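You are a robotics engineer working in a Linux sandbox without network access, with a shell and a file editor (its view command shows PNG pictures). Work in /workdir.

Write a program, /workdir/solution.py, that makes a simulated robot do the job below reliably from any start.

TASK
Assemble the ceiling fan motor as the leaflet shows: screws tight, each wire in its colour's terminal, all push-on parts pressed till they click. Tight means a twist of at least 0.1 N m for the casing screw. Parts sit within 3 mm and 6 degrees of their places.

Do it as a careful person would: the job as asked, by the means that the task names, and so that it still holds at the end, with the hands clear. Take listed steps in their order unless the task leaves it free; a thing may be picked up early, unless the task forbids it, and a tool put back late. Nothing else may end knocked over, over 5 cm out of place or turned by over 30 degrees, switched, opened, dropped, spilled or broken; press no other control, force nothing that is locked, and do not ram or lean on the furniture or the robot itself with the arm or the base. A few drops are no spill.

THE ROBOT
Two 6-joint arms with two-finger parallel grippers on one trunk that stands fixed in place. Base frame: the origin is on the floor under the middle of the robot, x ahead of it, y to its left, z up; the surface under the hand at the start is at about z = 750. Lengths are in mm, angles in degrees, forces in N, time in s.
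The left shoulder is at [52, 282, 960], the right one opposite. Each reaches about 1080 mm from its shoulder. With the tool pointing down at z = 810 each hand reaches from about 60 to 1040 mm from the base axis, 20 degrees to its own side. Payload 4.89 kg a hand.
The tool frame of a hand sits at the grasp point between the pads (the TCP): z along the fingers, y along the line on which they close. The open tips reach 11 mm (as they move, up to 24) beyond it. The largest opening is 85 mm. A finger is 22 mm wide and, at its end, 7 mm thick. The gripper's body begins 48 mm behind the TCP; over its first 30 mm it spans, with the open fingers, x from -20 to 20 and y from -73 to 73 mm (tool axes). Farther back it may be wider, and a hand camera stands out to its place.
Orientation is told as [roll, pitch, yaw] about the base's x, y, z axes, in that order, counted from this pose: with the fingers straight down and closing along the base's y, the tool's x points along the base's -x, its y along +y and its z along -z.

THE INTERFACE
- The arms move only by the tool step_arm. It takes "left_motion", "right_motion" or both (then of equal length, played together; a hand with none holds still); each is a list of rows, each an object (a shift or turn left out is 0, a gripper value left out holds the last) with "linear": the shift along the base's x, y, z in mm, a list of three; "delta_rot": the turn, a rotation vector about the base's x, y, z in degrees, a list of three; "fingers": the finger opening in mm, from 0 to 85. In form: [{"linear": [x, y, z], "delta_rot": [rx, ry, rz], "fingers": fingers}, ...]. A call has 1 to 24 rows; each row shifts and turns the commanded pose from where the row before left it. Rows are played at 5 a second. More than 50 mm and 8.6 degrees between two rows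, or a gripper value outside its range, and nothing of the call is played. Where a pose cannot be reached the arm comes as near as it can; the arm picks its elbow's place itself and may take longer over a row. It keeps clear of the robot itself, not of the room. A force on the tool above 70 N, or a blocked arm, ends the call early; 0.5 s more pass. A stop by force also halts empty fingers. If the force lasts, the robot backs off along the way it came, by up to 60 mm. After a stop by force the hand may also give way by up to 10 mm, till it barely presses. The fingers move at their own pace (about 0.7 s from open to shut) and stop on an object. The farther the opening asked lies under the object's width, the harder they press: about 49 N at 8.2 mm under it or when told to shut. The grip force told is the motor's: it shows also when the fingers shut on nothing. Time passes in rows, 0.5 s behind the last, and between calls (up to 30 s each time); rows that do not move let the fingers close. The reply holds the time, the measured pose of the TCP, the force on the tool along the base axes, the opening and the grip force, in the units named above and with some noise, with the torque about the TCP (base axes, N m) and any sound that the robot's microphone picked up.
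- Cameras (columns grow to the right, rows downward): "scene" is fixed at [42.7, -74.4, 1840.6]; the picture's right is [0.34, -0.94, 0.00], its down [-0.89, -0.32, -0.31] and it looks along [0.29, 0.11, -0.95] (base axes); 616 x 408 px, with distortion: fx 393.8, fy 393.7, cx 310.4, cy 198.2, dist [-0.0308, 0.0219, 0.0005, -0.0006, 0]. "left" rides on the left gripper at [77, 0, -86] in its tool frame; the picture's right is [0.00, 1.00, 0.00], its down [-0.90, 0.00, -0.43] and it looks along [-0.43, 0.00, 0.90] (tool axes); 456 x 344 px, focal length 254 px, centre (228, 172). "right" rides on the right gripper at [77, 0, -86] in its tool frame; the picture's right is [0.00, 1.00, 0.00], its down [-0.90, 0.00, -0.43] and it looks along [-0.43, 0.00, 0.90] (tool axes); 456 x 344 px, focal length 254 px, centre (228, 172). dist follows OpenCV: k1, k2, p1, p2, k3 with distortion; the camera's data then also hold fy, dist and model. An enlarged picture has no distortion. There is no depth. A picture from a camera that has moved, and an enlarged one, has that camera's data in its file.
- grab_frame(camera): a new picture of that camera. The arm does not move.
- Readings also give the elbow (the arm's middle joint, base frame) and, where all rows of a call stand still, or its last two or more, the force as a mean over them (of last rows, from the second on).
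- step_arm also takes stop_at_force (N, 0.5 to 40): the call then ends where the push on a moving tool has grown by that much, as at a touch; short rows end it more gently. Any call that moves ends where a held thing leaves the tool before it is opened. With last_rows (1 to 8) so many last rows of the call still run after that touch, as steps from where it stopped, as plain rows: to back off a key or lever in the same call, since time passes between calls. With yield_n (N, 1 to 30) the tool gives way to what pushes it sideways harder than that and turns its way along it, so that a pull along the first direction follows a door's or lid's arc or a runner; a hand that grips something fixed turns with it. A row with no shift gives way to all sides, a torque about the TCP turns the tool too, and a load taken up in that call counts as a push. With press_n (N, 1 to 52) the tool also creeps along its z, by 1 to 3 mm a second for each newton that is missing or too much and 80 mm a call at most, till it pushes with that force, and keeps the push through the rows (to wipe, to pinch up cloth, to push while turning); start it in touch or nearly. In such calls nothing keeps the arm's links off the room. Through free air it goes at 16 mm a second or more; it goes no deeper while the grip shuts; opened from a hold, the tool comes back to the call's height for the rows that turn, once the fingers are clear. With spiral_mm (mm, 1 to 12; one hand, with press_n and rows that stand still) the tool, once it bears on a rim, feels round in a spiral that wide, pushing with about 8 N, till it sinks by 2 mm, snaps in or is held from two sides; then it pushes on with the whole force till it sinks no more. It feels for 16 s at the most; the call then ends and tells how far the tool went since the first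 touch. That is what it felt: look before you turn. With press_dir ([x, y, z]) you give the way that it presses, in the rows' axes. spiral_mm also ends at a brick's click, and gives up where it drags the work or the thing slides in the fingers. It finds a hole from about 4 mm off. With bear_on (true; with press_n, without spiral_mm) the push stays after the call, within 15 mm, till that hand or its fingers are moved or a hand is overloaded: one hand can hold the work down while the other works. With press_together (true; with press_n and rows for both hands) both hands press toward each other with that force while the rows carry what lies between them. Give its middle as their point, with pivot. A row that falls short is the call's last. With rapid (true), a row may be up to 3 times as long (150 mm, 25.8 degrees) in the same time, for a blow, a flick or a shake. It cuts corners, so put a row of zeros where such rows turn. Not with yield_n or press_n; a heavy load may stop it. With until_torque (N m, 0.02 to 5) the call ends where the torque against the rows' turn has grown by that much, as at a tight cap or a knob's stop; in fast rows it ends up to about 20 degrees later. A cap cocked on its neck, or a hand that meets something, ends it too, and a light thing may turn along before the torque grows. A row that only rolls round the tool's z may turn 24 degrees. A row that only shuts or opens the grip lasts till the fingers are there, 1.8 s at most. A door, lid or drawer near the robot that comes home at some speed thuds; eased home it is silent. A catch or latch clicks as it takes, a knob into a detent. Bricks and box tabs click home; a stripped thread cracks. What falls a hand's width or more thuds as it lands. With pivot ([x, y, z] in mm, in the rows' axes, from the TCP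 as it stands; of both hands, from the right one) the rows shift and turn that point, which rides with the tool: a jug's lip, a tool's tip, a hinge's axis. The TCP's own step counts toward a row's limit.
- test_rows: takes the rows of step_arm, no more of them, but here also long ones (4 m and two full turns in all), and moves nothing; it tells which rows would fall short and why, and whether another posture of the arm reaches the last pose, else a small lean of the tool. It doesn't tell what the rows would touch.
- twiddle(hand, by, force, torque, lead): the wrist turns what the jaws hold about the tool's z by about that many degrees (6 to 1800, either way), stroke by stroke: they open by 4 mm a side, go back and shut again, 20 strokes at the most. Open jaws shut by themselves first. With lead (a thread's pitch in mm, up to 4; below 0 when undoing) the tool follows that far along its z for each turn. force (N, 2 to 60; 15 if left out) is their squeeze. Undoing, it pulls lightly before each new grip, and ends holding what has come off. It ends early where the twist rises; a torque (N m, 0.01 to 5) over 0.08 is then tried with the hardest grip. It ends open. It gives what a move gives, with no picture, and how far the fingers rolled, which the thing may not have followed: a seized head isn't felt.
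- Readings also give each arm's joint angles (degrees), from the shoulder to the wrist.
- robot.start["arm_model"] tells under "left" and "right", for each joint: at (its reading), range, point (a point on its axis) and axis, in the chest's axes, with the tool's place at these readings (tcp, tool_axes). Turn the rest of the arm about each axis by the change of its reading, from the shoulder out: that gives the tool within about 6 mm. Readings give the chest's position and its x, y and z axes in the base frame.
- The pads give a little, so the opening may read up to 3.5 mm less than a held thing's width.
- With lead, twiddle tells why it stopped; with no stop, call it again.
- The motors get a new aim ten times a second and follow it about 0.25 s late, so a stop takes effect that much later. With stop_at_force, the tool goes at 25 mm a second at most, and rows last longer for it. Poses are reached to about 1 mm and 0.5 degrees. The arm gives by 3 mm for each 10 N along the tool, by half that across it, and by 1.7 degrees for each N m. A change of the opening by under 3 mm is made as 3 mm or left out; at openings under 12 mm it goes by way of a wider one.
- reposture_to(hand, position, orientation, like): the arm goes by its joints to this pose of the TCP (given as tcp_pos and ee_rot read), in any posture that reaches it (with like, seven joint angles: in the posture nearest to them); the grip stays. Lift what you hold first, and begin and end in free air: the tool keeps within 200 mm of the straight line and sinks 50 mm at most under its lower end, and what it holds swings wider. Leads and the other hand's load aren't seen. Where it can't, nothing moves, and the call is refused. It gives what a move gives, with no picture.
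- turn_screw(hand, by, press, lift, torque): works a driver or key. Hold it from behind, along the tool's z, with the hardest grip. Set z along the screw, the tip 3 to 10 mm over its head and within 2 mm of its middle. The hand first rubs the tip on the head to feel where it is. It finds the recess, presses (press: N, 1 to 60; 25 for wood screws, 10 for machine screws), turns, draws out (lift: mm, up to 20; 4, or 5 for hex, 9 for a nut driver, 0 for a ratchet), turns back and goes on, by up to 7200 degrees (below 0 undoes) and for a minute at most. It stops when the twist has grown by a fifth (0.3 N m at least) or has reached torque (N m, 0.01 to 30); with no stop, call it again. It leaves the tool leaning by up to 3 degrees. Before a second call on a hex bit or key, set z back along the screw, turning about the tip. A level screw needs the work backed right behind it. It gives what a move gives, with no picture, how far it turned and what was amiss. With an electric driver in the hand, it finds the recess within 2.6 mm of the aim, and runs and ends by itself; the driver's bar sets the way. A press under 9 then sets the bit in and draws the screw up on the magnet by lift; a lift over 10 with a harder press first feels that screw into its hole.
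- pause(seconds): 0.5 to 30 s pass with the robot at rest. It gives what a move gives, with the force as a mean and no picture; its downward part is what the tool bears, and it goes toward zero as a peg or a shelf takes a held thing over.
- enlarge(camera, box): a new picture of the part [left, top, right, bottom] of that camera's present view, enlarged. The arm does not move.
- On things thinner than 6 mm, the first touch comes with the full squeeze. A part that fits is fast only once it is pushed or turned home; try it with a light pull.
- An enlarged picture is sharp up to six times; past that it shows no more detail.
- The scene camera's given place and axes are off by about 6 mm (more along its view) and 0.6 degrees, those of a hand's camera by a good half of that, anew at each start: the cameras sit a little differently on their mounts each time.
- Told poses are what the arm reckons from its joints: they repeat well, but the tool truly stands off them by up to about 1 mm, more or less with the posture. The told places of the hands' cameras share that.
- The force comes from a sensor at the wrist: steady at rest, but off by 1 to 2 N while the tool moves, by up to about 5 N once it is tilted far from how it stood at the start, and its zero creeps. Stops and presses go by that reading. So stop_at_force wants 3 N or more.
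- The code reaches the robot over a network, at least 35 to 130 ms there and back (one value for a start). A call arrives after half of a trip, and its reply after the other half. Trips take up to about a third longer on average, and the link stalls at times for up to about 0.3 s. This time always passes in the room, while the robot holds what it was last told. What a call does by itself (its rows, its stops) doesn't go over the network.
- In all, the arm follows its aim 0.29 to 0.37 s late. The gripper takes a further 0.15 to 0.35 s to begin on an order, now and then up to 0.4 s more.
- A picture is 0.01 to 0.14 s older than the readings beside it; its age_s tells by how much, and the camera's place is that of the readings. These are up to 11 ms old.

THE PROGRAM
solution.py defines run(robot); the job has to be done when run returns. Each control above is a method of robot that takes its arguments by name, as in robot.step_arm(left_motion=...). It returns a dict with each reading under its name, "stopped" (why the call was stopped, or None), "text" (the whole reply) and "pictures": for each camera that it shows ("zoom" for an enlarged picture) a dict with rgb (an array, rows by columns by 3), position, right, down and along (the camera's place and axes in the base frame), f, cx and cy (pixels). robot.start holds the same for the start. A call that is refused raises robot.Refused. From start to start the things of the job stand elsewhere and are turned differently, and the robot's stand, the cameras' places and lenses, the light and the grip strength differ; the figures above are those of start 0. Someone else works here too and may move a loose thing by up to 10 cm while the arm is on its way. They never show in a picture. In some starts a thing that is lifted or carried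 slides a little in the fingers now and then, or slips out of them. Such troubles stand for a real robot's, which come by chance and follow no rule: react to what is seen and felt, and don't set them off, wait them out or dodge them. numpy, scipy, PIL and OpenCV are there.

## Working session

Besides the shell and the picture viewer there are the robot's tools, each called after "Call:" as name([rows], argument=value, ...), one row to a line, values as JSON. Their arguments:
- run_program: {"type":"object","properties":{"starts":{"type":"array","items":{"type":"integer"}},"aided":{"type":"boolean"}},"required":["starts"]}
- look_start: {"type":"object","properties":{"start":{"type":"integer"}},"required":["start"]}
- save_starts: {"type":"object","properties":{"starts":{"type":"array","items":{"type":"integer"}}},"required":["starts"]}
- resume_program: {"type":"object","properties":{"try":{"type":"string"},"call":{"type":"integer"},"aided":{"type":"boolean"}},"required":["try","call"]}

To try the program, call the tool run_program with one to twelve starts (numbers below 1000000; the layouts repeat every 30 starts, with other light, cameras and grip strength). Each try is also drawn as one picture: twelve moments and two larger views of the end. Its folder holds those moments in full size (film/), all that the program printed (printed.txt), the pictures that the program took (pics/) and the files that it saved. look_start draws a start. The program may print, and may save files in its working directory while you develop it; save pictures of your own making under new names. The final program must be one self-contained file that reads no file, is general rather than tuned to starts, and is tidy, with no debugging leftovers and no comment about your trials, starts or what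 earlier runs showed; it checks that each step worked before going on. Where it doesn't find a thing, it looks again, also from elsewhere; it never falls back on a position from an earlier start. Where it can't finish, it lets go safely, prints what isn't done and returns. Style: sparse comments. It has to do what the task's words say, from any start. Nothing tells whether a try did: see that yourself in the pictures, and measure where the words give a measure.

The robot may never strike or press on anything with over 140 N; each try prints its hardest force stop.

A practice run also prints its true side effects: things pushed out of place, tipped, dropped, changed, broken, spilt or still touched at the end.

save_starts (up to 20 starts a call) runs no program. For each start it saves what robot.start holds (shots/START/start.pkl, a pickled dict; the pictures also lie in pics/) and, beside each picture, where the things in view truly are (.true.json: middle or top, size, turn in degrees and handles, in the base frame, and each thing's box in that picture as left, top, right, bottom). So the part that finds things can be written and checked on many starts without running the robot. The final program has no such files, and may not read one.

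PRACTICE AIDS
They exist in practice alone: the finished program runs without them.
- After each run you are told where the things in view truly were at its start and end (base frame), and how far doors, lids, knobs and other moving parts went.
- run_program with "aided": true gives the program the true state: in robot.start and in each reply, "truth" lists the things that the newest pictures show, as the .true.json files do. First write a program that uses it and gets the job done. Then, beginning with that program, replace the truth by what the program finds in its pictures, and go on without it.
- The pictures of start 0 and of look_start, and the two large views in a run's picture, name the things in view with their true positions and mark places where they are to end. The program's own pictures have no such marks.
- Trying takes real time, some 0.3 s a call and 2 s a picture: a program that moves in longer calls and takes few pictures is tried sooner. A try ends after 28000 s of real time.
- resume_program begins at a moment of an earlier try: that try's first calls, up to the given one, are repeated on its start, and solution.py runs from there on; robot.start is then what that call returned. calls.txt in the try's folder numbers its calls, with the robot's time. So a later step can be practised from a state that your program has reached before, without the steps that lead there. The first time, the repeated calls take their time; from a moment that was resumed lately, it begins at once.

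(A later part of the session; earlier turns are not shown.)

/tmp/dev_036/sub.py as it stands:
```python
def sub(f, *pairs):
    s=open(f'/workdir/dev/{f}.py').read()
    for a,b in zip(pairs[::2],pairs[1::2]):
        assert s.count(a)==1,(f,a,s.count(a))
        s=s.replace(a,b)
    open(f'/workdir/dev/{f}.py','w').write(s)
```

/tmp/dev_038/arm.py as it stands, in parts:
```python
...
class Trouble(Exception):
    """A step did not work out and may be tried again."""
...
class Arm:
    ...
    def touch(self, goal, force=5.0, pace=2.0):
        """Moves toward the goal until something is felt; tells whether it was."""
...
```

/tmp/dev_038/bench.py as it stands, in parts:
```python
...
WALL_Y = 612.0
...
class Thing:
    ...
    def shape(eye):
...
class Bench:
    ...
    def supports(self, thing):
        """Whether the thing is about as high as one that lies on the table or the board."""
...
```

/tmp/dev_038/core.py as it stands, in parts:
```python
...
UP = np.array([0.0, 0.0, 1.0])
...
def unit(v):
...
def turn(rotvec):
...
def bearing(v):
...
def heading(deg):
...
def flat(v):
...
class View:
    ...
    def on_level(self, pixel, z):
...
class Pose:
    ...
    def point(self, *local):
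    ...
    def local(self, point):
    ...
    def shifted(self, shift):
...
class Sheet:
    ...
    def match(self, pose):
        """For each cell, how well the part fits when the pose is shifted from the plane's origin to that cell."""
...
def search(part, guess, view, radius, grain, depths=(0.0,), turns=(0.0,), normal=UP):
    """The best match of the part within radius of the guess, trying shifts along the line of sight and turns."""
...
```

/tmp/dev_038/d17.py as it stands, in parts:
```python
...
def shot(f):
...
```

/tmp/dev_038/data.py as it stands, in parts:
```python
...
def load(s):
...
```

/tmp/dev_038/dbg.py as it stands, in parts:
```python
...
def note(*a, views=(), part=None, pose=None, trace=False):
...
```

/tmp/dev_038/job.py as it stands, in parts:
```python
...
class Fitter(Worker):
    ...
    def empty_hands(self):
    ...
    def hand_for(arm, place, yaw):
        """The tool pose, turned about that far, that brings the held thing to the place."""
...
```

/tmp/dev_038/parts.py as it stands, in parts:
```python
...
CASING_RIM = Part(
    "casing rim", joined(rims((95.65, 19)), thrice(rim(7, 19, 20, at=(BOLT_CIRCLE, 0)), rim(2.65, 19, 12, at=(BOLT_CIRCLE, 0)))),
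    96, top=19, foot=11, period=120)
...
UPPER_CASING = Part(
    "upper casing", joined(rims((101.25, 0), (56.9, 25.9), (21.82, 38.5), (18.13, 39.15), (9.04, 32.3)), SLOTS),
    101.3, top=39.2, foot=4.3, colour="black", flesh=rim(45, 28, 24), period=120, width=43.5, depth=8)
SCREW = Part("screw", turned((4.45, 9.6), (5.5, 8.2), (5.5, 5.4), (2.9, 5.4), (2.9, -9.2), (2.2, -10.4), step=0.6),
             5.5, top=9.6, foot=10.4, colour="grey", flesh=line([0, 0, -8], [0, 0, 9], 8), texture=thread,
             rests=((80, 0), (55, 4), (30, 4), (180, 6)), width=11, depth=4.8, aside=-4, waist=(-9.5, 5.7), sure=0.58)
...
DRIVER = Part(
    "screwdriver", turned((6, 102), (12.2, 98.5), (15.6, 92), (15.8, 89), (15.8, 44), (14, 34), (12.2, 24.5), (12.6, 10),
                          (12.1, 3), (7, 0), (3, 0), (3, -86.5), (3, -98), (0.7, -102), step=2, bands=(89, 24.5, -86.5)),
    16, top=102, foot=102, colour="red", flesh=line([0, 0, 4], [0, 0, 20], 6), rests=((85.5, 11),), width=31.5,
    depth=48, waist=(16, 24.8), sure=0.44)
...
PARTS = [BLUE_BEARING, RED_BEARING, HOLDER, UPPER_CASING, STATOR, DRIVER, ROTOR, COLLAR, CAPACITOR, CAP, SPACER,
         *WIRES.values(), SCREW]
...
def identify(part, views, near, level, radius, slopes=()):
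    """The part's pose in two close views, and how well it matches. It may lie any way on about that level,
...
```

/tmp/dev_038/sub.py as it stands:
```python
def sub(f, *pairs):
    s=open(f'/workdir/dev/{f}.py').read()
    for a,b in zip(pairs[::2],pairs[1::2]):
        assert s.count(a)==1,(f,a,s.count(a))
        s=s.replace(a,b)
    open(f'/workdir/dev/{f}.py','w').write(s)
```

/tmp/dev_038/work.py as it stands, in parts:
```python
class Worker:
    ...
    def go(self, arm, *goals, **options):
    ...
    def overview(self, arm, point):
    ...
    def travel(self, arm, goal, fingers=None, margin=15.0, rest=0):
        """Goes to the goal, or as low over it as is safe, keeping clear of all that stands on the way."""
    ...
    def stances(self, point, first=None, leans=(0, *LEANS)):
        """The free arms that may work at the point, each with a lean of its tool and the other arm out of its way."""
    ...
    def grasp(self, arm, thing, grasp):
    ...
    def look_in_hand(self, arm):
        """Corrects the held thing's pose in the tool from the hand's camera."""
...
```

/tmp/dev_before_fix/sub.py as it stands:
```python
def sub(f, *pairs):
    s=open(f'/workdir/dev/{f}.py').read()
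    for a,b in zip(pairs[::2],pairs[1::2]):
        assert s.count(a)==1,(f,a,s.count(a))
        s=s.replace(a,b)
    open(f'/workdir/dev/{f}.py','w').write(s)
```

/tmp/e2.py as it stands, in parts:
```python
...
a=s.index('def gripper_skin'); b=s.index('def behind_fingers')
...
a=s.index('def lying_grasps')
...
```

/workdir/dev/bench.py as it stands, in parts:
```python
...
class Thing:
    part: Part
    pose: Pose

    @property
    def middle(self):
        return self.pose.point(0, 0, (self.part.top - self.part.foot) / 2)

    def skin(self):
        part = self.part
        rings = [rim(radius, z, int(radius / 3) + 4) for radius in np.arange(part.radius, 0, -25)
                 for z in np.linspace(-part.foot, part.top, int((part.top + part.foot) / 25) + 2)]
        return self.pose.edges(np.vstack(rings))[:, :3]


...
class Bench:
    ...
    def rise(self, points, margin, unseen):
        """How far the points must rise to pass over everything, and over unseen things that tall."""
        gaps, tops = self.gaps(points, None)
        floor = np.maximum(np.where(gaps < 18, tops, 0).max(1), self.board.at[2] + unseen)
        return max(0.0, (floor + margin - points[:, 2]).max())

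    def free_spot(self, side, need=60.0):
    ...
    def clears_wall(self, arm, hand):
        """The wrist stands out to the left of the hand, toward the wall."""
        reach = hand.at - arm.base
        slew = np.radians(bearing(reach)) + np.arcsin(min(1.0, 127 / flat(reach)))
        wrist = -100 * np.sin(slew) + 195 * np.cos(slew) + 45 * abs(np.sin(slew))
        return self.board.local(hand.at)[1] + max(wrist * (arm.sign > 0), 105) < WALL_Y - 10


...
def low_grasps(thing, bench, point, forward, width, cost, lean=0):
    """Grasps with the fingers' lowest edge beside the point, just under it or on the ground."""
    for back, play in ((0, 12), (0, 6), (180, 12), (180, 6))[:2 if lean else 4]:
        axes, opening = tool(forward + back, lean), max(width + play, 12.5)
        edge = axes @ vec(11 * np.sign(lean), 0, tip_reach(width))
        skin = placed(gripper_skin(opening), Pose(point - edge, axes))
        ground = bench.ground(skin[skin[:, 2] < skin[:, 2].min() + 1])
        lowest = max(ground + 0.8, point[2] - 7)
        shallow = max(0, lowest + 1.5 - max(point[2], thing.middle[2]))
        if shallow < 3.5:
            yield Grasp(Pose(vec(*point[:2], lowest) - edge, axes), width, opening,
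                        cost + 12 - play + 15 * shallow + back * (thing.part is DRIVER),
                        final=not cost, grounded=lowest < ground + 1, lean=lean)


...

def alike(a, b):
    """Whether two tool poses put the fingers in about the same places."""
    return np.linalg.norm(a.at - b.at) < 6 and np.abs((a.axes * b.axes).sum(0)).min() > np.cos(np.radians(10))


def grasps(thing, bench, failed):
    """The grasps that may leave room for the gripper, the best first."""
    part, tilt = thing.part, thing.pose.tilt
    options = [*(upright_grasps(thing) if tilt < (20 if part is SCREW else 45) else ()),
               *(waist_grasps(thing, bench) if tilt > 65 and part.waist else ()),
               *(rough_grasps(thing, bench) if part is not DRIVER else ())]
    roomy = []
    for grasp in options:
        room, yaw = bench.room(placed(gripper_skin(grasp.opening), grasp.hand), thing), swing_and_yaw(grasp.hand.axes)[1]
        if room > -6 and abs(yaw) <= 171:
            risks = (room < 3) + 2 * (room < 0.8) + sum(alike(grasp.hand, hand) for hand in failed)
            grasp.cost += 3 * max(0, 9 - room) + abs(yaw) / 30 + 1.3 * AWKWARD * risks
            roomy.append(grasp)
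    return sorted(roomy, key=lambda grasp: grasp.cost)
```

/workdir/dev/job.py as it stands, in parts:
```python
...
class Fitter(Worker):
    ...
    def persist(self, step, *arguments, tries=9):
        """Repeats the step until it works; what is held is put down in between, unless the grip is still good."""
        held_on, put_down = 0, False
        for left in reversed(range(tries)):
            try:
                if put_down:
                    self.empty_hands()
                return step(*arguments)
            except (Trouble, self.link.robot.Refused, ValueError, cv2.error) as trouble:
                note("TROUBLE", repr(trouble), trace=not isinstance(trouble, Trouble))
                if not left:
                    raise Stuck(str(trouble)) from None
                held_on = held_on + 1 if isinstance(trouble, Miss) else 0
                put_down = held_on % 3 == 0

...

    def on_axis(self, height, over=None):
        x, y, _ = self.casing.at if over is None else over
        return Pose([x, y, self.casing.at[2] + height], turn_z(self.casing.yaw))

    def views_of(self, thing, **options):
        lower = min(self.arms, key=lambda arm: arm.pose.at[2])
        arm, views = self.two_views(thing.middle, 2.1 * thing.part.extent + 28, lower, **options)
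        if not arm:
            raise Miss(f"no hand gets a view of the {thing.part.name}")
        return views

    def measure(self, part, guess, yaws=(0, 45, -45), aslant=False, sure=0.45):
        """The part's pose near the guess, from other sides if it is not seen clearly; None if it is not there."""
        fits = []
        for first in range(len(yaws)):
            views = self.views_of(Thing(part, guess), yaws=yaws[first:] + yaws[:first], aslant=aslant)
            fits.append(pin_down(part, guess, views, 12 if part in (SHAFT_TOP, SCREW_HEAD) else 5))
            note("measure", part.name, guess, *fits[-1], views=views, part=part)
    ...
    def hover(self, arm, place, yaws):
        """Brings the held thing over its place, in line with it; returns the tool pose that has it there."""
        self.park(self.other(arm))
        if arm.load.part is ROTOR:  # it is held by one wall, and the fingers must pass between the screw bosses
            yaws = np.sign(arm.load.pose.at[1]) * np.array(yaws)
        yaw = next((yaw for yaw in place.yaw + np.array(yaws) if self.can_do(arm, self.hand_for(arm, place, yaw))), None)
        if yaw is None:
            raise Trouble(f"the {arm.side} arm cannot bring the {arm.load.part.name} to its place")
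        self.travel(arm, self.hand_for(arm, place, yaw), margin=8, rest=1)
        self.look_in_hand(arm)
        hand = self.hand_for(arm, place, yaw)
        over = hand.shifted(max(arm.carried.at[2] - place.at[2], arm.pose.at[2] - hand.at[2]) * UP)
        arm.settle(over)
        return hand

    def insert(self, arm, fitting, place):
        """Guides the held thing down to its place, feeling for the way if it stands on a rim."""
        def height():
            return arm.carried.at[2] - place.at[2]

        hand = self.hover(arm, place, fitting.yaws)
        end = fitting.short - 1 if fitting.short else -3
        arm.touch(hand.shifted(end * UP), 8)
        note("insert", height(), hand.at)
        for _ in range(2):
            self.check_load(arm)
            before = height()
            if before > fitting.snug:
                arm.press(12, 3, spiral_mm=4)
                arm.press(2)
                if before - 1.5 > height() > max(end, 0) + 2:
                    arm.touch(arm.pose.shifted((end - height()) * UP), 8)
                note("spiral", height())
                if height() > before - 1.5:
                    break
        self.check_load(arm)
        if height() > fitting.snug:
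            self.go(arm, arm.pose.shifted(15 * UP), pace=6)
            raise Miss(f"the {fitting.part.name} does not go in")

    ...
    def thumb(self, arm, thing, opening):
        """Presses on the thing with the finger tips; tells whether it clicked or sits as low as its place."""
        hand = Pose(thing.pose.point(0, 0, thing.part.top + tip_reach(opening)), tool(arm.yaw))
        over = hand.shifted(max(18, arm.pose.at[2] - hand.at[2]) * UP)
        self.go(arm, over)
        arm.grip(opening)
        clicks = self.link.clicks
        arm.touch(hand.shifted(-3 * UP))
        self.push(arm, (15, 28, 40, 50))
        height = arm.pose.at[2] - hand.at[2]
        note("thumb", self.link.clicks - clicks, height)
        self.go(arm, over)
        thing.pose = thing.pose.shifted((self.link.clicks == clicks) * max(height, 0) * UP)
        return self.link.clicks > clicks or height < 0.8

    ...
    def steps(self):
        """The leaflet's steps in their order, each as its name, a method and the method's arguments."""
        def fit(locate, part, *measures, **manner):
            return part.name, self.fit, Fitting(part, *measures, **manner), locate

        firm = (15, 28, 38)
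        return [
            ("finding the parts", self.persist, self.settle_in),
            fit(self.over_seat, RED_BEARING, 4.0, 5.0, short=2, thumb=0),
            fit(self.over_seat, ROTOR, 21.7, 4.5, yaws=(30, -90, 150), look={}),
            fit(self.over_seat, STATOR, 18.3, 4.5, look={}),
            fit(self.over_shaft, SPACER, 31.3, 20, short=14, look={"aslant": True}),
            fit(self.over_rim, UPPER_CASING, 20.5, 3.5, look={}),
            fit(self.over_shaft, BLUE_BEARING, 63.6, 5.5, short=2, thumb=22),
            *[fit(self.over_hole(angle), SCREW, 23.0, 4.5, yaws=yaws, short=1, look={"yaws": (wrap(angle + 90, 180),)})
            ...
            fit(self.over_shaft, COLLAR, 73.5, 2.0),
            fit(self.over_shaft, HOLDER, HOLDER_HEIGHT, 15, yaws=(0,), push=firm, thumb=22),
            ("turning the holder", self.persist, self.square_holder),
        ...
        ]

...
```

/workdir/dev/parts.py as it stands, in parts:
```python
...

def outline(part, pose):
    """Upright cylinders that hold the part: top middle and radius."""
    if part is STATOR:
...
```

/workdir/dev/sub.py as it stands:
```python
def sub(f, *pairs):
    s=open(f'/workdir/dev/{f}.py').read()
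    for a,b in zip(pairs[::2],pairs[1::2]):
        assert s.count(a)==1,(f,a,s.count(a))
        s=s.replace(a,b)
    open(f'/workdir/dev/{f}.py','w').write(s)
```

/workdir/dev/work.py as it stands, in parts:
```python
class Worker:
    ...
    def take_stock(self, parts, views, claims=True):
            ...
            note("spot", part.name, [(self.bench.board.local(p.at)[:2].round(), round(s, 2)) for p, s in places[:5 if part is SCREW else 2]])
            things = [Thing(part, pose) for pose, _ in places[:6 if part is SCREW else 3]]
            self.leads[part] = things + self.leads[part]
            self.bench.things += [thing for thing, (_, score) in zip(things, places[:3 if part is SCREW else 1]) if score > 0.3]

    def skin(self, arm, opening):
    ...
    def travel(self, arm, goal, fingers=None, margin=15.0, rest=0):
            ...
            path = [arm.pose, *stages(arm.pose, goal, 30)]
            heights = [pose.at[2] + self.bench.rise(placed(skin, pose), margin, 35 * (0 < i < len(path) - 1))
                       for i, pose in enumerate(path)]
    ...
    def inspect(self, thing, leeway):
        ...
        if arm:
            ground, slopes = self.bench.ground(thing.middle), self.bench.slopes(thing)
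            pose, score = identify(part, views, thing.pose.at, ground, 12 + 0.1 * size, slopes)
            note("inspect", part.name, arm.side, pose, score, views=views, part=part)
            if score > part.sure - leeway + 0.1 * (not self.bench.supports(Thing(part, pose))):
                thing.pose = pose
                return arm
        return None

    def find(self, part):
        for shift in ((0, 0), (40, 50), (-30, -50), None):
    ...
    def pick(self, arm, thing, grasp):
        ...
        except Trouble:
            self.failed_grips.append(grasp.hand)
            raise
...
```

```bash
cd /workdir && python3 - <<'EOF'
import pickle,glob,numpy as np
f=sorted(glob.glob('shots/*/start.pkl'))[0]
s=pickle.load(open(f,'rb'))
m=s['arm_model']['left']
print(m if not isinstance(m,dict) else {k:v for k,v in m.items()})
EOF
sed -n 255,400p dev/core.py; cat dev/d17.py
```

```text
{'at': [3.34, 11.41, 0.01, 98.44, 109.87, 89.98, 3.34], 'range': [[-170.0, 170.0], [-95.0, 112.0], [0.0, 0.0], [2.0, 164.0], [-66.0, 273.0], [-170.0, 170.0], [-175.0, 175.0]], 'point': [[60.0, 420.0, 0.0], [51.9, 282.2, 0.0], [51.9, 282.2, 0.0], [143.5, 408.1, 416.6], [511.6, 386.6, 283.5], [504.2, 259.8, 283.5], [604.1, 253.9, 183.5]], 'axis': [[0.0, 0.0, -1.0], [0.0583, 0.9983, 0.0], [0.0, 0.0, 0.0], [0.0583, 0.9983, 0.0], [-0.0583, -0.9983, 0.0], [0.9983, -0.0583, 0.0004], [-0.0003, 0.0003, 1.0]], 'slides': [False, False, False, False, False, False, False], 'tcp': [604.1, 253.9, 41.5], 'tool_axes': [[-1.0, 0.0001, -0.0003], [0.0001, 1.0, -0.0003], [0.0003, -0.0003, -1.0]]}
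    return pixels + (offsets[best] + shift)[:, None] * normals, normals, weight


def fit_pose(shape, guess, views, spread, reaches, start=np.zeros(6)):
    """Moves the shape onto the views' edges; spread is the trust in the guess (mm, degrees, base axes).
    Returns the pose and, for the worst view, the share of the shape's edges that were met."""
    change, spread = np.array(start), np.asarray(spread, float)
    for reach in reaches:
        pose = guess.nudged(change)
        seen = []
        for view in views:
            edges, scale = shape(pose.local(view.eye)), view.scale(pose.at)
            window = max(2.0, reach * scale)
            seen.append((view, edges, scale, window, *nearest_edges(view, pose.edges(edges), window)))

        def misses(trial):
            moved = guess.nudged(trial)
            return [((view.project(edges[:, :3] @ moved.axes.T + moved.at) - at) * normal).sum(1) / (0.3 * window)
                    for view, edges, _, window, at, normal, _ in seen]

        clarity = np.concatenate([entry[-1] for entry in seen])
        for _ in range(4):
            miss = np.concatenate(misses(change))
            slopes = np.stack([(np.concatenate(misses(change + 0.01 * e)) - miss) / 0.01 for e in np.eye(6)], 1)
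            weighted = slopes.T * (0.25 * clarity / (1 + miss ** 2))
            change -= np.linalg.solve(weighted @ slopes + np.diag(spread ** -2), weighted @ miss + change / spread ** 2)
    shares = [np.mean(weight * (np.abs(miss) * 0.3 * window < max(0.9, 0.3 * scale)))
              for miss, (_, _, scale, window, _, _, weight) in zip(misses(change), seen)]
    return guess.nudged(change), float(min(shares))


def edge_field(log, faint=0.04, pool=0.0):
    """The edges' doubled direction as two pictures, about 1 long where an edge is clear."""
    gx, gy = [cv2.Sobel(log, cv2.CV_32F, dx, 1 - dx, scale=0.125) for dx in (1, 0)]
    xx, yy, xy = [cv2.GaussianBlur(w.sum(2), (0, 0), pool) if pool else w.sum(2) for w in (gx * gx, gy * gy, gx * gy)]
    return [wave / (xx + yy + np.float32(faint ** 2)) for wave in (xx - yy, 2 * xy)]


def likely_changes(shape, guess, view, spread, blur, count=12000):
    """The few changes of the pose, out of many scattered by spread, that suit the view's edges best."""
    edges = guess.edges(shape(guess.local(view.eye)))
    edges = edges[np.linspace(0, len(edges) - 1, 120).astype(int)]
    angle = 2 * np.arctan2(*trace(view, edges)[1].T[::-1])
    draws = np.random.default_rng(0).standard_t(4, (count, 6))
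    changes = draws * spread
    turns = Rotation.from_rotvec(changes[:, 3:], degrees=True).as_matrix()
    pixels = view.project((edges[:, :3] - guess.at) @ turns.transpose(0, 2, 1) + guess.at + changes[:, None, :3])
    cosine, sine = [view.sample(wave, pixels) for wave in edge_field(view.blurred(blur * view.scale(guess.at)))]
    score = (cosine * np.cos(angle) + sine * np.sin(angle)).mean(1) - 0.01 * np.log1p(draws ** 2).sum(1)
    best = []
    for i in np.argsort(-score)[:600]:
        if all(np.abs(pixels[i] - pixels[k]).mean() > 0.6 * blur * view.scale(guess.at) for k in best):
            best.append(i)
    return changes[best[:12]]


class Sheet:
    """A view redrawn on the xy plane of a pose, half (mm) to each side, for matching a part by edge direction."""

    def __init__(self, view, part, plane, half, grain):
        self.view, self.part, self.plane, self.grain = view, part, plane, grain
        self.middle = int(np.ceil((half + 1.2 * part.extent) / grain))
        pixels, scale = self.grid(1), view.scale(plane.at)
        valid = view.inside(pixels, 3)
        self.field = [wave * valid for wave in edge_field(view.sample(view.blurred(0.5 * grain * scale), pixels))]
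        self.coloured = view.sample(view.mask(part.colour), pixels) * valid if part.colour else None
        self.distance = grain * np.hypot(*(np.indices(valid.shape) - self.middle))
        self.ripples = None
        if part.texture and scale > 4:
            detail = view.sample(view.log - view.blurred(0.3 * scale), self.grid(3))
            self.ripples = [wave[::3, ::3] * valid for wave in edge_field(detail, 0.008, 1.5 / grain)]

    def grid(self, fine):
        x, y = np.meshgrid(*[np.arange(-self.middle * fine, self.middle * fine + 1) * self.grain / fine] * 2)
        return self.view.project(self.plane.at + np.dstack([x, y]) @ self.plane.axes[:, :2].T)

    def spot(self, row, column):
        return self.plane.point((column - self.middle) * self.grain, (row - self.middle) * self.grain, 0)

    def cast(self, points):
        eye, local = self.plane.local(self.view.eye), (points - self.plane.at) @ self.plane.axes
        return (eye[:2] + (local[:, :2] - eye[:2]) * eye[2] / (eye[2] - local[:, 2:])) / self.grain

    @staticmethod
    def gather(image, cells, weights):
        size = int(np.abs(cells).max()) + 2
        stencil = np.zeros((2 * size + 1, 2 * size + 1), np.float32)
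        low, part = np.floor(cells).astype(int) + size, cells - np.floor(cells)
        for dx, dy in ((0, 0), (0, 1), (1, 0), (1, 1)):
            share = np.abs(1 - dx - part[:, 0]) * np.abs(1 - dy - part[:, 1]) / len(cells)
            np.add.at(stencil, (low[:, 1] + dy, low[:, 0] + dx), share * weights)
        return cv2.filter2D(image, -1, stencil, borderType=cv2.BORDER_CONSTANT)

    def agreement(self, field, edges):
        cells = self.cast(edges[:, :3])
        along = self.cast(edges[:, :3] + 0.05 * edges[:, 3:]) - cells
        angle = 2 * np.arctan2(along[:, 1], along[:, 0])
        return -self.gather(field[0], cells, np.cos(angle)) - self.gather(field[1], cells, np.sin(angle))

    def match(self, pose):
        """For each cell, how well the part fits when the pose is shifted from the plane's origin to that cell."""
        eye = pose.local(self.view.eye)
        score = self.agreement(self.field, pose.edges(self.part.shape(eye)))
        if self.ripples:
            share = 0.4 * np.clip(2 * flat(eye) / np.linalg.norm(eye) - 0.8, 0, 1)
            score += share * self.agreement(self.ripples, pose.edges(self.part.texture(eye)))
        if self.coloured is not None:
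            cover = self.gather(self.coloured, self.cast(pose.edges(self.part.flesh)[:, :3]), 1.0)
            score *= np.clip(0.2 + 1.3 * cover, 0, 1)
        return score

    def best(self, pose, radius):
        score = np.where(self.distance <= radius, self.match(pose), -1)
        return Pose(self.spot(*np.unravel_index(score.argmax(), score.shape)), pose.axes), float(score.max())


def search(part, guess, view, radius, grain, depths=(0.0,), turns=(0.0,), normal=UP):
    """The best match of the part within radius of the guess, trying shifts along the line of sight and turns."""
    sight = unit(guess.at - view.eye)
    hits = []
    for depth in depths:
        plane = Pose(guess.at + depth * sight, turn_onto(UP, normal))
        sheet = Sheet(view, part, plane, radius, grain)
        hits += [sheet.best(Pose(plane.at, turn(angle * normal) @ guess.axes), radius) for angle in turns]
    return max(hits, key=lambda hit: hit[1])
# survey views of a run: loads pics + state
import pickle,glob,cv2,sys,json
exec(open('/workdir/dev/util.py').read())
for f in ('core','parts','arm','setup','bench'): exec(open(f'/workdir/dev/{f}.py').read())
def runpics(run,s):
    d=f'/workdir/runs/{run:03d}_start{s}'; out=[]
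    for f in sorted(glob.glob(d+'/pics/*.png'),key=lambda f:int(f.split('/')[-1].split('_')[0])):
        if f.split('/')[-1].startswith('000'): continue
        p=json.load(open(f[:-4]+'.json')); p['file']=f; out.append(p)
    return out
exec(open('/workdir/dev/dbg.py').read().replace("open('log.txt', 'w', buffering=1)","None"))
class Fitter: pass
def state(run,s,i=0):
    f=sorted(glob.glob(f'/workdir/runs/{run:03d}_start{s}/state*.txt'))[i]
    SEEN.clear(); return unplain(eval(open(f).read())[1],None)
def survey(run,s):
    j=state(run,s); P=runpics(run,s); views=[]
    for i,p in enumerate(P[:40]):
        if round(p['f'])==254 and i>0 and round(P[i+1]['f'])>400 and len(views)<12:
            arm=j.left if 'left' in p['file'] else j.right
            for q in P[i:i+3]:
                q['rgb']=np.array(Image.open(q['file']).convert('RGB')); views.append(View(q,arm.mount,arm.offset))
    return j,views
def shot(f):
    d=pickle.load(open(f,'rb')); vs=[]
    for q in d['views']:
        rgb=cv2.imdecode(q['rgb'],1)
        v=View(dict(rgb=rgb,position=q['eye'],right=q['axes'][:,0],down=q['axes'][:,1],along=q['axes'][:,2],f=q['f'],cx=q['centre'][0]+.5,cy=q['centre'][1]+.5)); vs.append(v)
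    d['views']=vs; d['pose']=d['pose'] and Pose(*d['pose']); d['file']=f
    return d
def shots(pattern,what,part):
    import re,os
    for lg in sorted(glob.glob(f'/workdir/runs/{pattern}/log.txt')):
        for l in open(lg):
            m=re.match(rf'#(\d+) t\d+ ({what}) ({part})',l)
            f=m and os.path.dirname(lg)+f'/d{int(m[1]):04d}.pkl'
            if m and os.path.exists(f): yield shot(f)
def draw(view,shape,pose,im=None):
    im=np.clip(view.rgb,0,255).astype(np.uint8).copy() if im is None else im
    for u,w in view.project(pose.edges(shape(pose.local(view.eye)))[:,:3]):
        x,y=int(round(u)),int(round(w))
        if 0<=x<im.shape[1]-1 and 0<=y<im.shape[0]-1: im[y:y+2,x:x+2]=(0,255,0)
    return im
def sheet(ims,cols=4,sc=1.0):
    w,h=int(457*sc),int(345*sc); M=Image.new('RGB',(w*cols,h*((len(ims)+cols-1)//cols)))
    for k,i in enumerate(ims): M.paste(Image.fromarray(i).resize((w,h),Image.LANCZOS),((k%cols)*w,(k//cols)*h))
    M.save('/workdir/m.png')
```

```bash
cd /workdir && python3 - <<'EOF'
exec(open('dev/sub.py').read())
sub('parts',
'''def outline(part, pose):
''',
'''def leanings(part):
    """The rotations by which a fallen part may lean on something."""
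    steepest = 125 if part.rests else np.degrees(np.arctan2(35, part.radius))
    ways = 16 if part.period else 24 + min(part.extent, 40) * 1.6
    return [turn(tilt * heading(way)) for tilt in np.arange(12, steepest, 12)
            for way in np.linspace(0, 360, int(ways * np.sin(np.radians(tilt))) + 3, endpoint=False)]


def outline(part, pose):
''')
sub('bench',
'''    part: Part
    pose: Pose

''',
'''    part: Part
    pose: Pose
    likely: float = 1.0  # how much its place looked like it from afar

''',
'''        floor = np.maximum(np.where(gaps < 18, tops, 0).max(1), self.board.at[2] + unseen)
        return max(0.0, (floor + margin - points[:, 2]).max())
''',
'''        floor = np.maximum(np.where(gaps < 18, tops, 0).max(1) + margin, self.board.at[2] + max(margin, unseen))
        return max(0.0, (floor - points[:, 2]).max())
''',
'''        """The wrist stands out to the left of the hand, toward the wall."""
        reach = hand.at - arm.base
        slew = np.radians(bearing(reach)) + np.arcsin(min(1.0, 127 / flat(reach)))
        wrist = -100 * np.sin(slew) + 195 * np.cos(slew) + 45 * abs(np.sin(slew))
        return self.board.local(hand.at)[1] + max(wrist * (arm.sign > 0), 105) < WALL_Y - 10
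''',
'''        """The left forearm stands out beside its wrist, toward the wall."""
        wrist = hand.point(0, 0, -242)
        slew = np.radians(bearing(wrist - arm.base)) + np.arcsin(min(1.0, 127 / flat(wrist - arm.base)))
        forearm = -100 * np.sin(slew) + 195 * np.cos(slew) + 45 * abs(np.sin(slew))
        return self.board.local(wrist)[1] + max(forearm * (arm.sign > 0), 105) < WALL_Y - 10
''',
'''                        cost + 12 - play + 15 * shallow + back * (thing.part is DRIVER),
''',
'''                        cost + 12 - play + 15 * max(shallow, shallow ** 2) + back * (thing.part is DRIVER),
''',
'''def alike(a, b):
    """Whether two tool poses put the fingers in about the same places."""
    return np.linalg.norm(a.at - b.at) < 6 and np.abs((a.axes * b.axes).sum(0)).min() > np.cos(np.radians(10))
''',
'''def kinship(a, b):
    """1 if two grasps put the fingers in about the same places, less if they are only of one kind and close by."""
    apart = np.linalg.norm(a.hand.at - b.hand.at)
    aligned = np.abs((a.hand.axes * b.hand.axes).sum(0)).min() > np.cos(np.radians(10))
    return 1.0 if apart < 6 and aligned else 0.4 * (apart < 25 and a.final and b.final)
''',
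"sum(alike(grasp.hand, hand) for hand in failed)", "sum(kinship(grasp, other) for other in failed)")
sub('work',
"self.failed_grips.append(grasp.hand)", "self.failed_grips.append(grasp)",
'''            things = [Thing(part, pose) for pose, _ in places[:6 if part is SCREW else 3]]
            self.leads[part] = things + self.leads[part]
            self.bench.things += [thing for thing, (_, score) in zip(things, places[:3 if part is SCREW else 1]) if score > 0.3]
''',
'''            things = [Thing(part, *place) for place in places[:6 if part is SCREW else 3]]
            self.leads[part] = sorted(things + self.leads[part], key=lambda thing: -thing.likely)
            self.bench.things += [thing for thing in things[:3 if part is SCREW else 1] if thing.likely > 0.3]
''',
"margin, 35 * (0 < i < len(path) - 1))", "margin, 46 * (0 < i < len(path) - 1))",
'''        if arm:
            ground, slopes = self.bench.ground(thing.middle), self.bench.slopes(thing)
            pose, score = identify(part, views, thing.pose.at, ground, 12 + 0.1 * size, slopes)
            note("inspect", part.name, arm.side, pose, score, views=views, part=part)
            if score > part.sure - leeway + 0.1 * (not self.bench.supports(Thing(part, pose))):
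                thing.pose = pose
                return arm
        return None
''',
'''        if not arm:
            return None
        for slopes, doubt in ((self.bench.slopes(thing), 0), (leanings(part), 0.04))[:1 + (thing.likely > 0.5)]:
            pose, score = identify(part, views, thing.pose.at, self.bench.ground(thing.middle), 12 + 0.1 * size, slopes)
            note("inspect", part.name, arm.side, pose, score, views=views, part=part)
            if score > part.sure + doubt - leeway + 0.1 * (not self.bench.supports(Thing(part, pose))):
                thing.pose = pose
                return arm
        return None
''')
sub('job',
'''        self.travel(arm, self.hand_for(arm, place, yaw), margin=8, rest=1)
        self.look_in_hand(arm)
''',
'''        slide = min(arm.load.part.depth - 4, 30)
        self.travel(arm, self.hand_for(arm, place, yaw), margin=8 + slide, rest=1)
        if arm.opening < 0.7 * arm.held_width:
            arm.load.pose = arm.load.pose.shifted(slide * UP)
            raise Trouble(f"the {arm.load.part.name} has slid in the fingers")
        self.look_in_hand(arm)
''',
'''        if height() > fitting.snug:
            self.go(arm, arm.pose.shifted(15 * UP), pace=6)
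''',
'''        if height() > fitting.snug or (fitting.push and not borne):
            self.go(arm, arm.pose.shifted(15 * UP), pace=6)
''',
'''        arm.touch(hand.shifted(end * UP), 8)
        note("insert", height(), hand.at)
''',
'''        borne = arm.touch(hand.shifted(end * UP), 8) or arm.bearing_down > 3
        note("insert", height(), hand.at)
''',
"return self.link.clicks > clicks or height < 0.8", "return self.link.clicks > clicks or -3 < height < 0.8",
"firm = (15, 28, 38)", "firm = (15, 28, 38, 44, 50)",
"yaws=(0,), push=firm, thumb=22),", "yaws=(0,), push=firm, thumb=18.5),",
'''                if put_down:
                    self.empty_hands()
''',
'''                if put_down:
                    self.empty_hands()
                if put_down and held_on and self.bench:
                    self.follow_board()
''',
'''    def on_axis(self, height, over=None):
''',
'''    def follow_board(self):
        """Sees from high up whether the motor has been shifted; if so, the board and all on it have gone along."""
        part, height = (UPPER_CASING, 20.5) if UPPER_CASING in self.fitted else (CASING_RIM, 0)
        view = self.overview(next(self.stances(self.casing.at))[0], self.casing.at)[0]
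        seen, score = search(part, self.on_axis(height), view, 130, 1.5, turns=(-6, -3, 0, 3, 6))
        shift = seen.at - self.on_axis(height).at
        note("board", shift, score)
        if score > 0.3 and flat(shift) > 5:
            self.casing, self.bench.board, self.shaft = self.casing.shifted(shift), self.bench.board.shifted(shift), None
            self.heads = {angle: head + shift for angle, head in self.heads.items()}
            self.found_at = {part: pose.shifted(shift) for part, pose in self.found_at.items()}
            for thing in self.bench.things:
                thing.pose = thing.pose.shifted(shift)

    def on_axis(self, height, over=None):
''')
EOF
grep -B1 -E " insert " runs/03[68]_start*/log.txt | grep -v "^--" | awk '/ insert /{print prev, $4} {prev=($0~/TOUCH/?"T":"-") " " $0}' | grep -c "^T"; for f in runs/03[68]_start*/log.txt; do awk '/STEP/{s=$0} / insert /{ if (s~/holder|capacitor|wire|cap/ && prev!~/TOUCH/) print FILENAME, s, "::", prev} {prev=$0}' $f; done | cut -c1-220
```

```text
179
runs/036_start47/log.txt #915 t1997 STEP 19 red wire ::   942 R16 stop_at_force=8 p[398.1,-18.8,893.2] r[-0.2,0.7,-1.0] F[-2.8,-2.0,6.9] op7.5 g50 
runs/036_start61/log.txt #1010 t2380 STEP 22 rubber cap ::   1035 R4 stop_at_force=8 p[415.9,7.5,911.7] r[-0.3,0.5,88.6] F[-0.8,0.1,7.3] op23.7 g12 stops so far: 1, the hardest at 70 N
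runs/038_start125/log.txt #851 t1950 STEP 21 black wire ::   880 R15 stop_at_force=8 p[582.1,28.4,895.1] r[0.3,0.4,-0.8] F[-1.2,-0.8,5.8] op7.7 g45 heard: snap
runs/038_start127/log.txt #1086 t2525 STEP 21 black wire ::   1136 R16 stop_at_force=8 p[480.5,28.0,891.9] r[-0.1,-0.7,-1.3] F[0.9,1.1,0.4] op3.3 g45 
runs/038_start135/log.txt #842 t1917 STEP 18 capacitor ::   878 L3 stop_at_force=8 p[466.2,144.8,903.6] r[0.2,0.5,-90.7] F[-1.2,-0.7,9.6] op26.2 g44 
runs/038_start136/log.txt #950 t2100 STEP 22 rubber cap ::   976 R4 stop_at_force=8 p[565.4,8.5,911.8] r[-0.2,0.4,90.2] F[0.7,0.6,8.4] op23.9 g19 stops so far: 1, the hardest at 70 N
```

```bash
cd /workdir && cat dev/t24.py; grep -n "pkl" dev/dbg.py; nproc
```

```text
import re,glob,collections,numpy as np,sys
D=collections.defaultdict(list); S=collections.defaultdict(list)
for lg in sorted(glob.glob(f'/workdir/runs/{sys.argv[1]}*/log.txt')):
    for l in open(lg):
        m=re.match(r'#\d+ t\d+ (measure|in hand) ([a-z ]+) <([-\d.]+),([-\d.]+),([-\d.]+) .*?> <([-\d.]+),([-\d.]+),([-\d.]+) t([\d.]+).*> ([\d.]+)',l)
        if m:
            v=np.array(m.groups()[2:],float); D[m[1]+' '+m[2]].append((np.hypot(*(v[3:5]-v[:2])),v[5]-v[2],v[6],v[7]))
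        m=re.match(r'#\d+ t\d+ (inspect [a-z ]+) (left|right) <.*> ([\d.]+)',l) or re.match(r'#\d+ t\d+ (measure (terminal )?holder) <.*> ([\d.]+)',l) or re.match(r'#\d+ t\d+ ((bit)) .* ([\d.]+)$',l)
        if m: S[m[1]].append(float(m[3]))
for k,v in sorted(D.items()):
    v=np.array(v); P=lambda c:np.percentile(v[:,c],[0,10,50,90,100]).round(2 if c==3 else 1)
    print(k,len(v),'lat',P(0)[2:],'dz',P(1),'share',P(3)[:3])
for k,v in sorted(S.items()): print(k,len(v),np.percentile(v,[0,10,25,50,90]).round(2))
27:        pickle.dump(dict(what=a[0], part=part and part.name, pose=pose and (pose.at, pose.axes), truth=SPY.truth, views=[dict(rgb=cv2.imencode('.png', v.rgb.astype(np.uint8))[1], eye=v.eye, axes=v.axes, f=v.f, centre=v.centre) for v in views]), open(f'd{SPY.n:04d}.pkl', 'wb'))
2
```

```bash
cd /workdir && python3 - <<'EOF'
exec(open('dev/sub.py').read())
sub('job',"        end = fitting.short - 1 if fitting.short else -3\n","        end = fitting.short - 1 if fitting.short else -7 if fitting.push else -3\n")
EOF
cat > dev/t28.py <<'EOF'
exec(open('/workdir/dev/d17.py').read())
import time,random
byname={p.name:p for p in PARTS}
jobs=[]
for lg in sorted(glob.glob('/workdir/runs/03[268]_start*/log.txt')):
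    for l in open(lg):
        m=re.match(r'#(\d+) t\d+ inspect ([a-z ]+) (left|right) <.*> ([\d.]+)',l)
        if m and 0.2<float(m[4])<byname[m[2]].sure: jobs.append((lg[:-7]+f'd{int(m[1]):04d}.pkl',float(m[4]),m[2]))
random.seed(1); random.shuffle(jobs)
import collections; n=collections.Counter()
for f,s0,name in jobs[int(sys.argv[1])::2]:
    n[name]+=1
    if n[name]>5: continue
    d=shot(f); part=byname[name]; v=d['views']; t=time.process_time()
    # aim point = crossing of the two optical axes
    N=sum(np.eye(3)-np.outer(x.axes[:,2],x.axes[:,2]) for x in v)
    c=[unit(x.on_level(np.array(x.rgb.shape[1::-1])/2,700)-x.eye) for x in v]
    N=[np.eye(3)-np.outer(a,a) for a in c]; near=np.linalg.solve(sum(N),sum(a@x.eye for a,x in zip(N,v)))
    size=2.1*part.extent+28
    pose,score=identify(part,v,near,762,12+.1*size,leanings(part))
    print(f[14:],name,s0,'->',round(score,2),pose.at.round(),round(pose.tilt),'ACCEPT'*(score>part.sure+.04),len(leanings(part)),round(time.process_time()-t),flush=True)
EOF
(OMP_NUM_THREADS=1 timeout 550 python3 dev/t28.py 0 > /tmp/a0 2>&1 & OMP_NUM_THREADS=1 timeout 550 python3 dev/t28.py 1 > /tmp/a1 2>&1; wait); sort -k2,3 /tmp/a0 /tmp/a1
```

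```text
038_start127/d1098.pkl black wire 0.43 -> 0.43 [256.   2. 761.] 80  674 11
038_start127/d1107.pkl black wire 0.42 -> 0.48 [256. -14. 762.] 84  674 11
038_start127/d1113.pkl black wire 0.47 -> 0.48 [ 258. -111.  758.] 89  674 11
038_start137/d0961.pkl blue wire 0.4 -> 0.44 [ 437. -206.  749.] 49  674 11
038_start137/d1050.pkl blue wire 0.44 -> 0.41 [429. 210. 762.] 88  674 11
038_start139/d0097.pkl red bearing 0.25 -> 0.82 [398. 282. 779.] 41 ACCEPT 152 2
038_start139/d0133.pkl red bearing 0.24 -> 0.82 [398. 282. 779.] 41 ACCEPT 152 2
038_start139/d0142.pkl red bearing 0.25 -> 0.82 [398. 282. 779.] 41 ACCEPT 152 2
038_start139/d0165.pkl red bearing 0.25 -> 0.82 [398. 282. 779.] 41 ACCEPT 152 2
038_start139/d0174.pkl red bearing 0.25 -> 0.81 [398. 282. 779.] 41 ACCEPT 152 2
038_start139/d0210.pkl red bearing 0.25 -> 0.82 [398. 282. 779.] 41 ACCEPT 152 2
038_start139/d0219.pkl red bearing 0.25 -> 0.79 [398. 282. 780.] 41 ACCEPT 152 2
036_start44/d0864.pkl red wire 0.41 -> 0.42 [ 405. -438.  784.] 92  674 11
032_start15/d0458.pkl rotor 0.47 -> 0.42 [487. 381. 798.] 10  59 2
032_start15/d0404.pkl rotor 0.48 -> 0.43 [487. 385. 797.] 2  59 2
032_start15/d0202.pkl rotor 0.49 -> 0.39 [482. 391. 793.] 10  59 2
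032_start15/d0309.pkl rotor 0.5 -> 0.43 [488. 382. 798.] 10  59 2
032_start15/d0318.pkl rotor 0.5 -> 0.44 [483. 388. 792.] 10  59 2
032_start15/d0231.pkl rotor 0.51 -> 0.46 [484. 380. 781.] 17  59 2
032_start15/d0395.pkl rotor 0.51 -> 0.45 [485. 384. 780.] 13  59 2
032_start15/d0113.pkl rotor 0.54 -> 0.39 [ 640. -233.  774.] 2  59 2
038_start121/d0453.pkl screw 0.22 -> 0.24 [180.  26. 786.] 59  333 9
038_start133/d0494.pkl screw 0.26 -> 0.25 [298. 264. 760.] 74  333 9
038_start121/d0426.pkl screw 0.27 -> 0.31 [228. -20. 767.] 91  333 9
036_start43/d0742.pkl screw 0.33 -> 0.37 [344.  63. 785.] 89  333 9
036_start43/d0850.pkl screw 0.34 -> 0.31 [611. -61. 766.] 91  333 9
036_start43/d0519.pkl screw 0.37 -> 0.33 [301.  27. 744.] 81  333 9
036_start43/d0552.pkl screw 0.44 -> 0.46 [361. 266. 773.] 27  333 9
038_start121/d0419.pkl screw 0.46 -> 0.45 [258. 160. 776.] 26  333 9
036_start43/d0908.pkl screw 0.54 -> 0.51 [549. -97. 777.] 37  333 9
036_start43/d0826.pkl screw 0.55 -> 0.53 [ 556. -105.  771.] 25  333 8
032_start18/d0194.pkl spacer 0.34 -> 0.15 [ 293. -196.  769.] 92  346 5
032_start18/d0207.pkl spacer 0.35 -> 0.25 [260.  58. 754.] 39  346 5
032_start18/d0274.pkl spacer 0.36 -> 0.26 [259.  95. 759.] 34  346 5
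032_start17/d0203.pkl spacer 0.38 -> 0.33 [258.  94. 758.] 28  346 5
032_start17/d0265.pkl spacer 0.39 -> 0.3 [258.  98. 757.] 36  346 5
032_start18/d0259.pkl spacer 0.39 -> 0.28 [252.  10. 775.] 95  346 5
032_start17/d0184.pkl spacer 0.4 -> 0.33 [259.  97. 757.] 37  346 5
032_start17/d0287.pkl spacer 0.4 -> 0.22 [222.  -8. 763.] 95  346 5
032_start17/d0258.pkl spacer 0.44 -> 0.34 [264. 355. 760.] 10  346 5
032_start17/d0240.pkl spacer 0.51 -> 0.2 [432. 110. 780.] 96  346 5
038_start135/d0808.pkl terminal holder 0.3 -> 0.32 [326.  45. 780.] 2  15 25
```

```bash
cd /workdir && python3 - <<'EOF'
import glob,re
for f in sorted(glob.glob('runs/0[23]*_start*/log.txt')):
    L=[l for l in open(f) if 'truth' not in l and ' test ' not in l]
    for i,l in enumerate(L):
        if 'slipped out' in l and 'TROUBLE' in l:
            k=max((k for k in range(i) if ' pick ' in L[k] or 'handover' in L[k]),default=0)
            c=next((m for m in range(k,i) if 'left the tool' in L[m]),i-1)
            g=next((m for m in range(k,i) if re.search(r'f=(0|2[01]) ',L[m]) and not re.search(r' g0 ',L[m])),k)
            print(f[5:-8],l.split("'")[1][4:-12],'| calls after grip',c-g,'|',re.sub(r'r\[.*?op','op',L[c].strip())[:90])
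EOF
```

```text
024_start0 stator | calls after grip 3 | 152 R12  p[417.4,30.0,905.0] op0.0 g39 stopped in row 7 (right hand): the held thing left 
024_start0 upper casing | calls after grip 3 | 257 L16  p[502.0,384.6,862.9] op0.0 g12 stopped in row 4 (left hand): the held thing left 
026_start1 screw | calls after grip 2 | 309 L5  p[453.5,201.3,812.5] op0.0 g37 stopped in row 5 (left hand): the held thing left t
026_start1 screw | calls after grip 2 | 330 L5  p[453.9,197.5,808.7] op0.0 g37 stopped in row 5 (left hand): the held thing left t
026_start38 spacer | calls after grip 3 | 186 R9  p[355.7,253.3,847.3] op0.0 g42 stopped in row 7 (right hand): the held thing left 
026_start38 stop collar | calls after grip 3 | 677 L11  p[377.0,98.7,856.0] op0.0 g42 stopped in row 5 (left hand): the held thing left t
026_start6 spacer | calls after grip 3 | 177 L11  p[337.2,-34.5,874.9] op0.0 g39 stopped in row 7 (left hand): the held thing left 
032_start12 screwdriver | calls after grip 251 | 607 L11  p[491.7,-247.6,998.5] op0.0 g38 stopped in row 8 (left hand): the held thing left
035_start11 screw | calls after grip 3 | 88 L7  p[504.2,127.8,906.1] op0.0 g39 heard: thud stopped in row 7 (left hand): the held t
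035_start15 rotor | calls after grip 2 | 67 R5  p[711.3,-231.7,813.6] op0.0 g36 stopped in row 5 (right hand): the held thing left 
035_start19 screw | calls after grip 3 | 101 R24  p[393.2,70.3,854.3] op0.0 g46 stopped in row 11 (right hand): the held thing left
035_start19 screw | calls after grip 2 | 226 R5  p[288.1,400.5,800.9] op0.0 g43 stopped in row 5 (right hand): the held thing left 
036_start45 rotor | calls after grip 2 | 120 R5  p[711.8,-232.0,814.4] op0.0 g34 stopped in row 5 (right hand): the held thing left
036_start47 spacer | calls after grip 3 | 230 L17  p[454.6,-184.2,901.6] op0.0 g38 heard: thud stopped in row 17 (left hand): the he
036_start47 blue bearing | calls after grip 2 | 375 R5  p[262.3,285.3,823.7] op23.7 g0 stopped in row 5 (right hand): the held thing left 
036_start49 screw | calls after grip 3 | 389 R10  p[311.0,361.3,846.7] op0.0 g40 stopped in row 4 (right hand): the held thing left
036_start49 screwdriver | calls after grip 3 | 469 R16  p[534.6,-337.7,884.7] op0.0 g40 stopped in row 6 (right hand): the held thing lef
037_start43 screw | calls after grip 3 | 271 L8  p[553.7,151.9,840.2] op0.0 g41 stopped in row 5 (left hand): the held thing left t
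037_start96 screw | calls after grip 3 | 252 L12  p[296.7,50.9,840.3] op0.0 g49 stopped in row 4 (left hand): the held thing left t
037_start96 screw | calls after grip 3 | 297 L15  p[469.2,80.1,838.4] op0.0 g46 stopped in row 4 (left hand): the held thing left t
038_start125 rotor | calls after grip 2 | 106 R5  p[623.8,-223.7,817.5] op0.0 g34 stopped in row 5 (right hand): the held thing left
038_start127 red bearing | calls after grip 3 | 85 R8  p[380.8,242.8,822.4] op0.0 g41 stopped in row 8 (right hand): the held thing left t
038_start127 screw | calls after grip 3 | 418 R21  p[502.8,-187.4,908.9] op0.0 g40 heard: thud stopped in row 21 (right hand): the h
038_start127 black wire | calls after grip 13 | 1140 R4 press_n=2 p[481.6,28.1,848.7] op2.6 g45
038_start129 spacer | calls after grip 3 | 174 L24  p[406.7,393.3,851.5] op0.0 g37 stopped in row 4 (left hand): the held thing left 
038_start135 blue bearing | calls after grip 3 | 268 R8  p[331.1,346.3,843.3] op0.0 g36 stopped in row 3 (right hand): the held thing left 
038_start139 red bearing | calls after grip 3 | 75 L18  p[414.6,238.7,834.4] op0.0 g39 stopped in row 7 (left hand): the held thing left t
```

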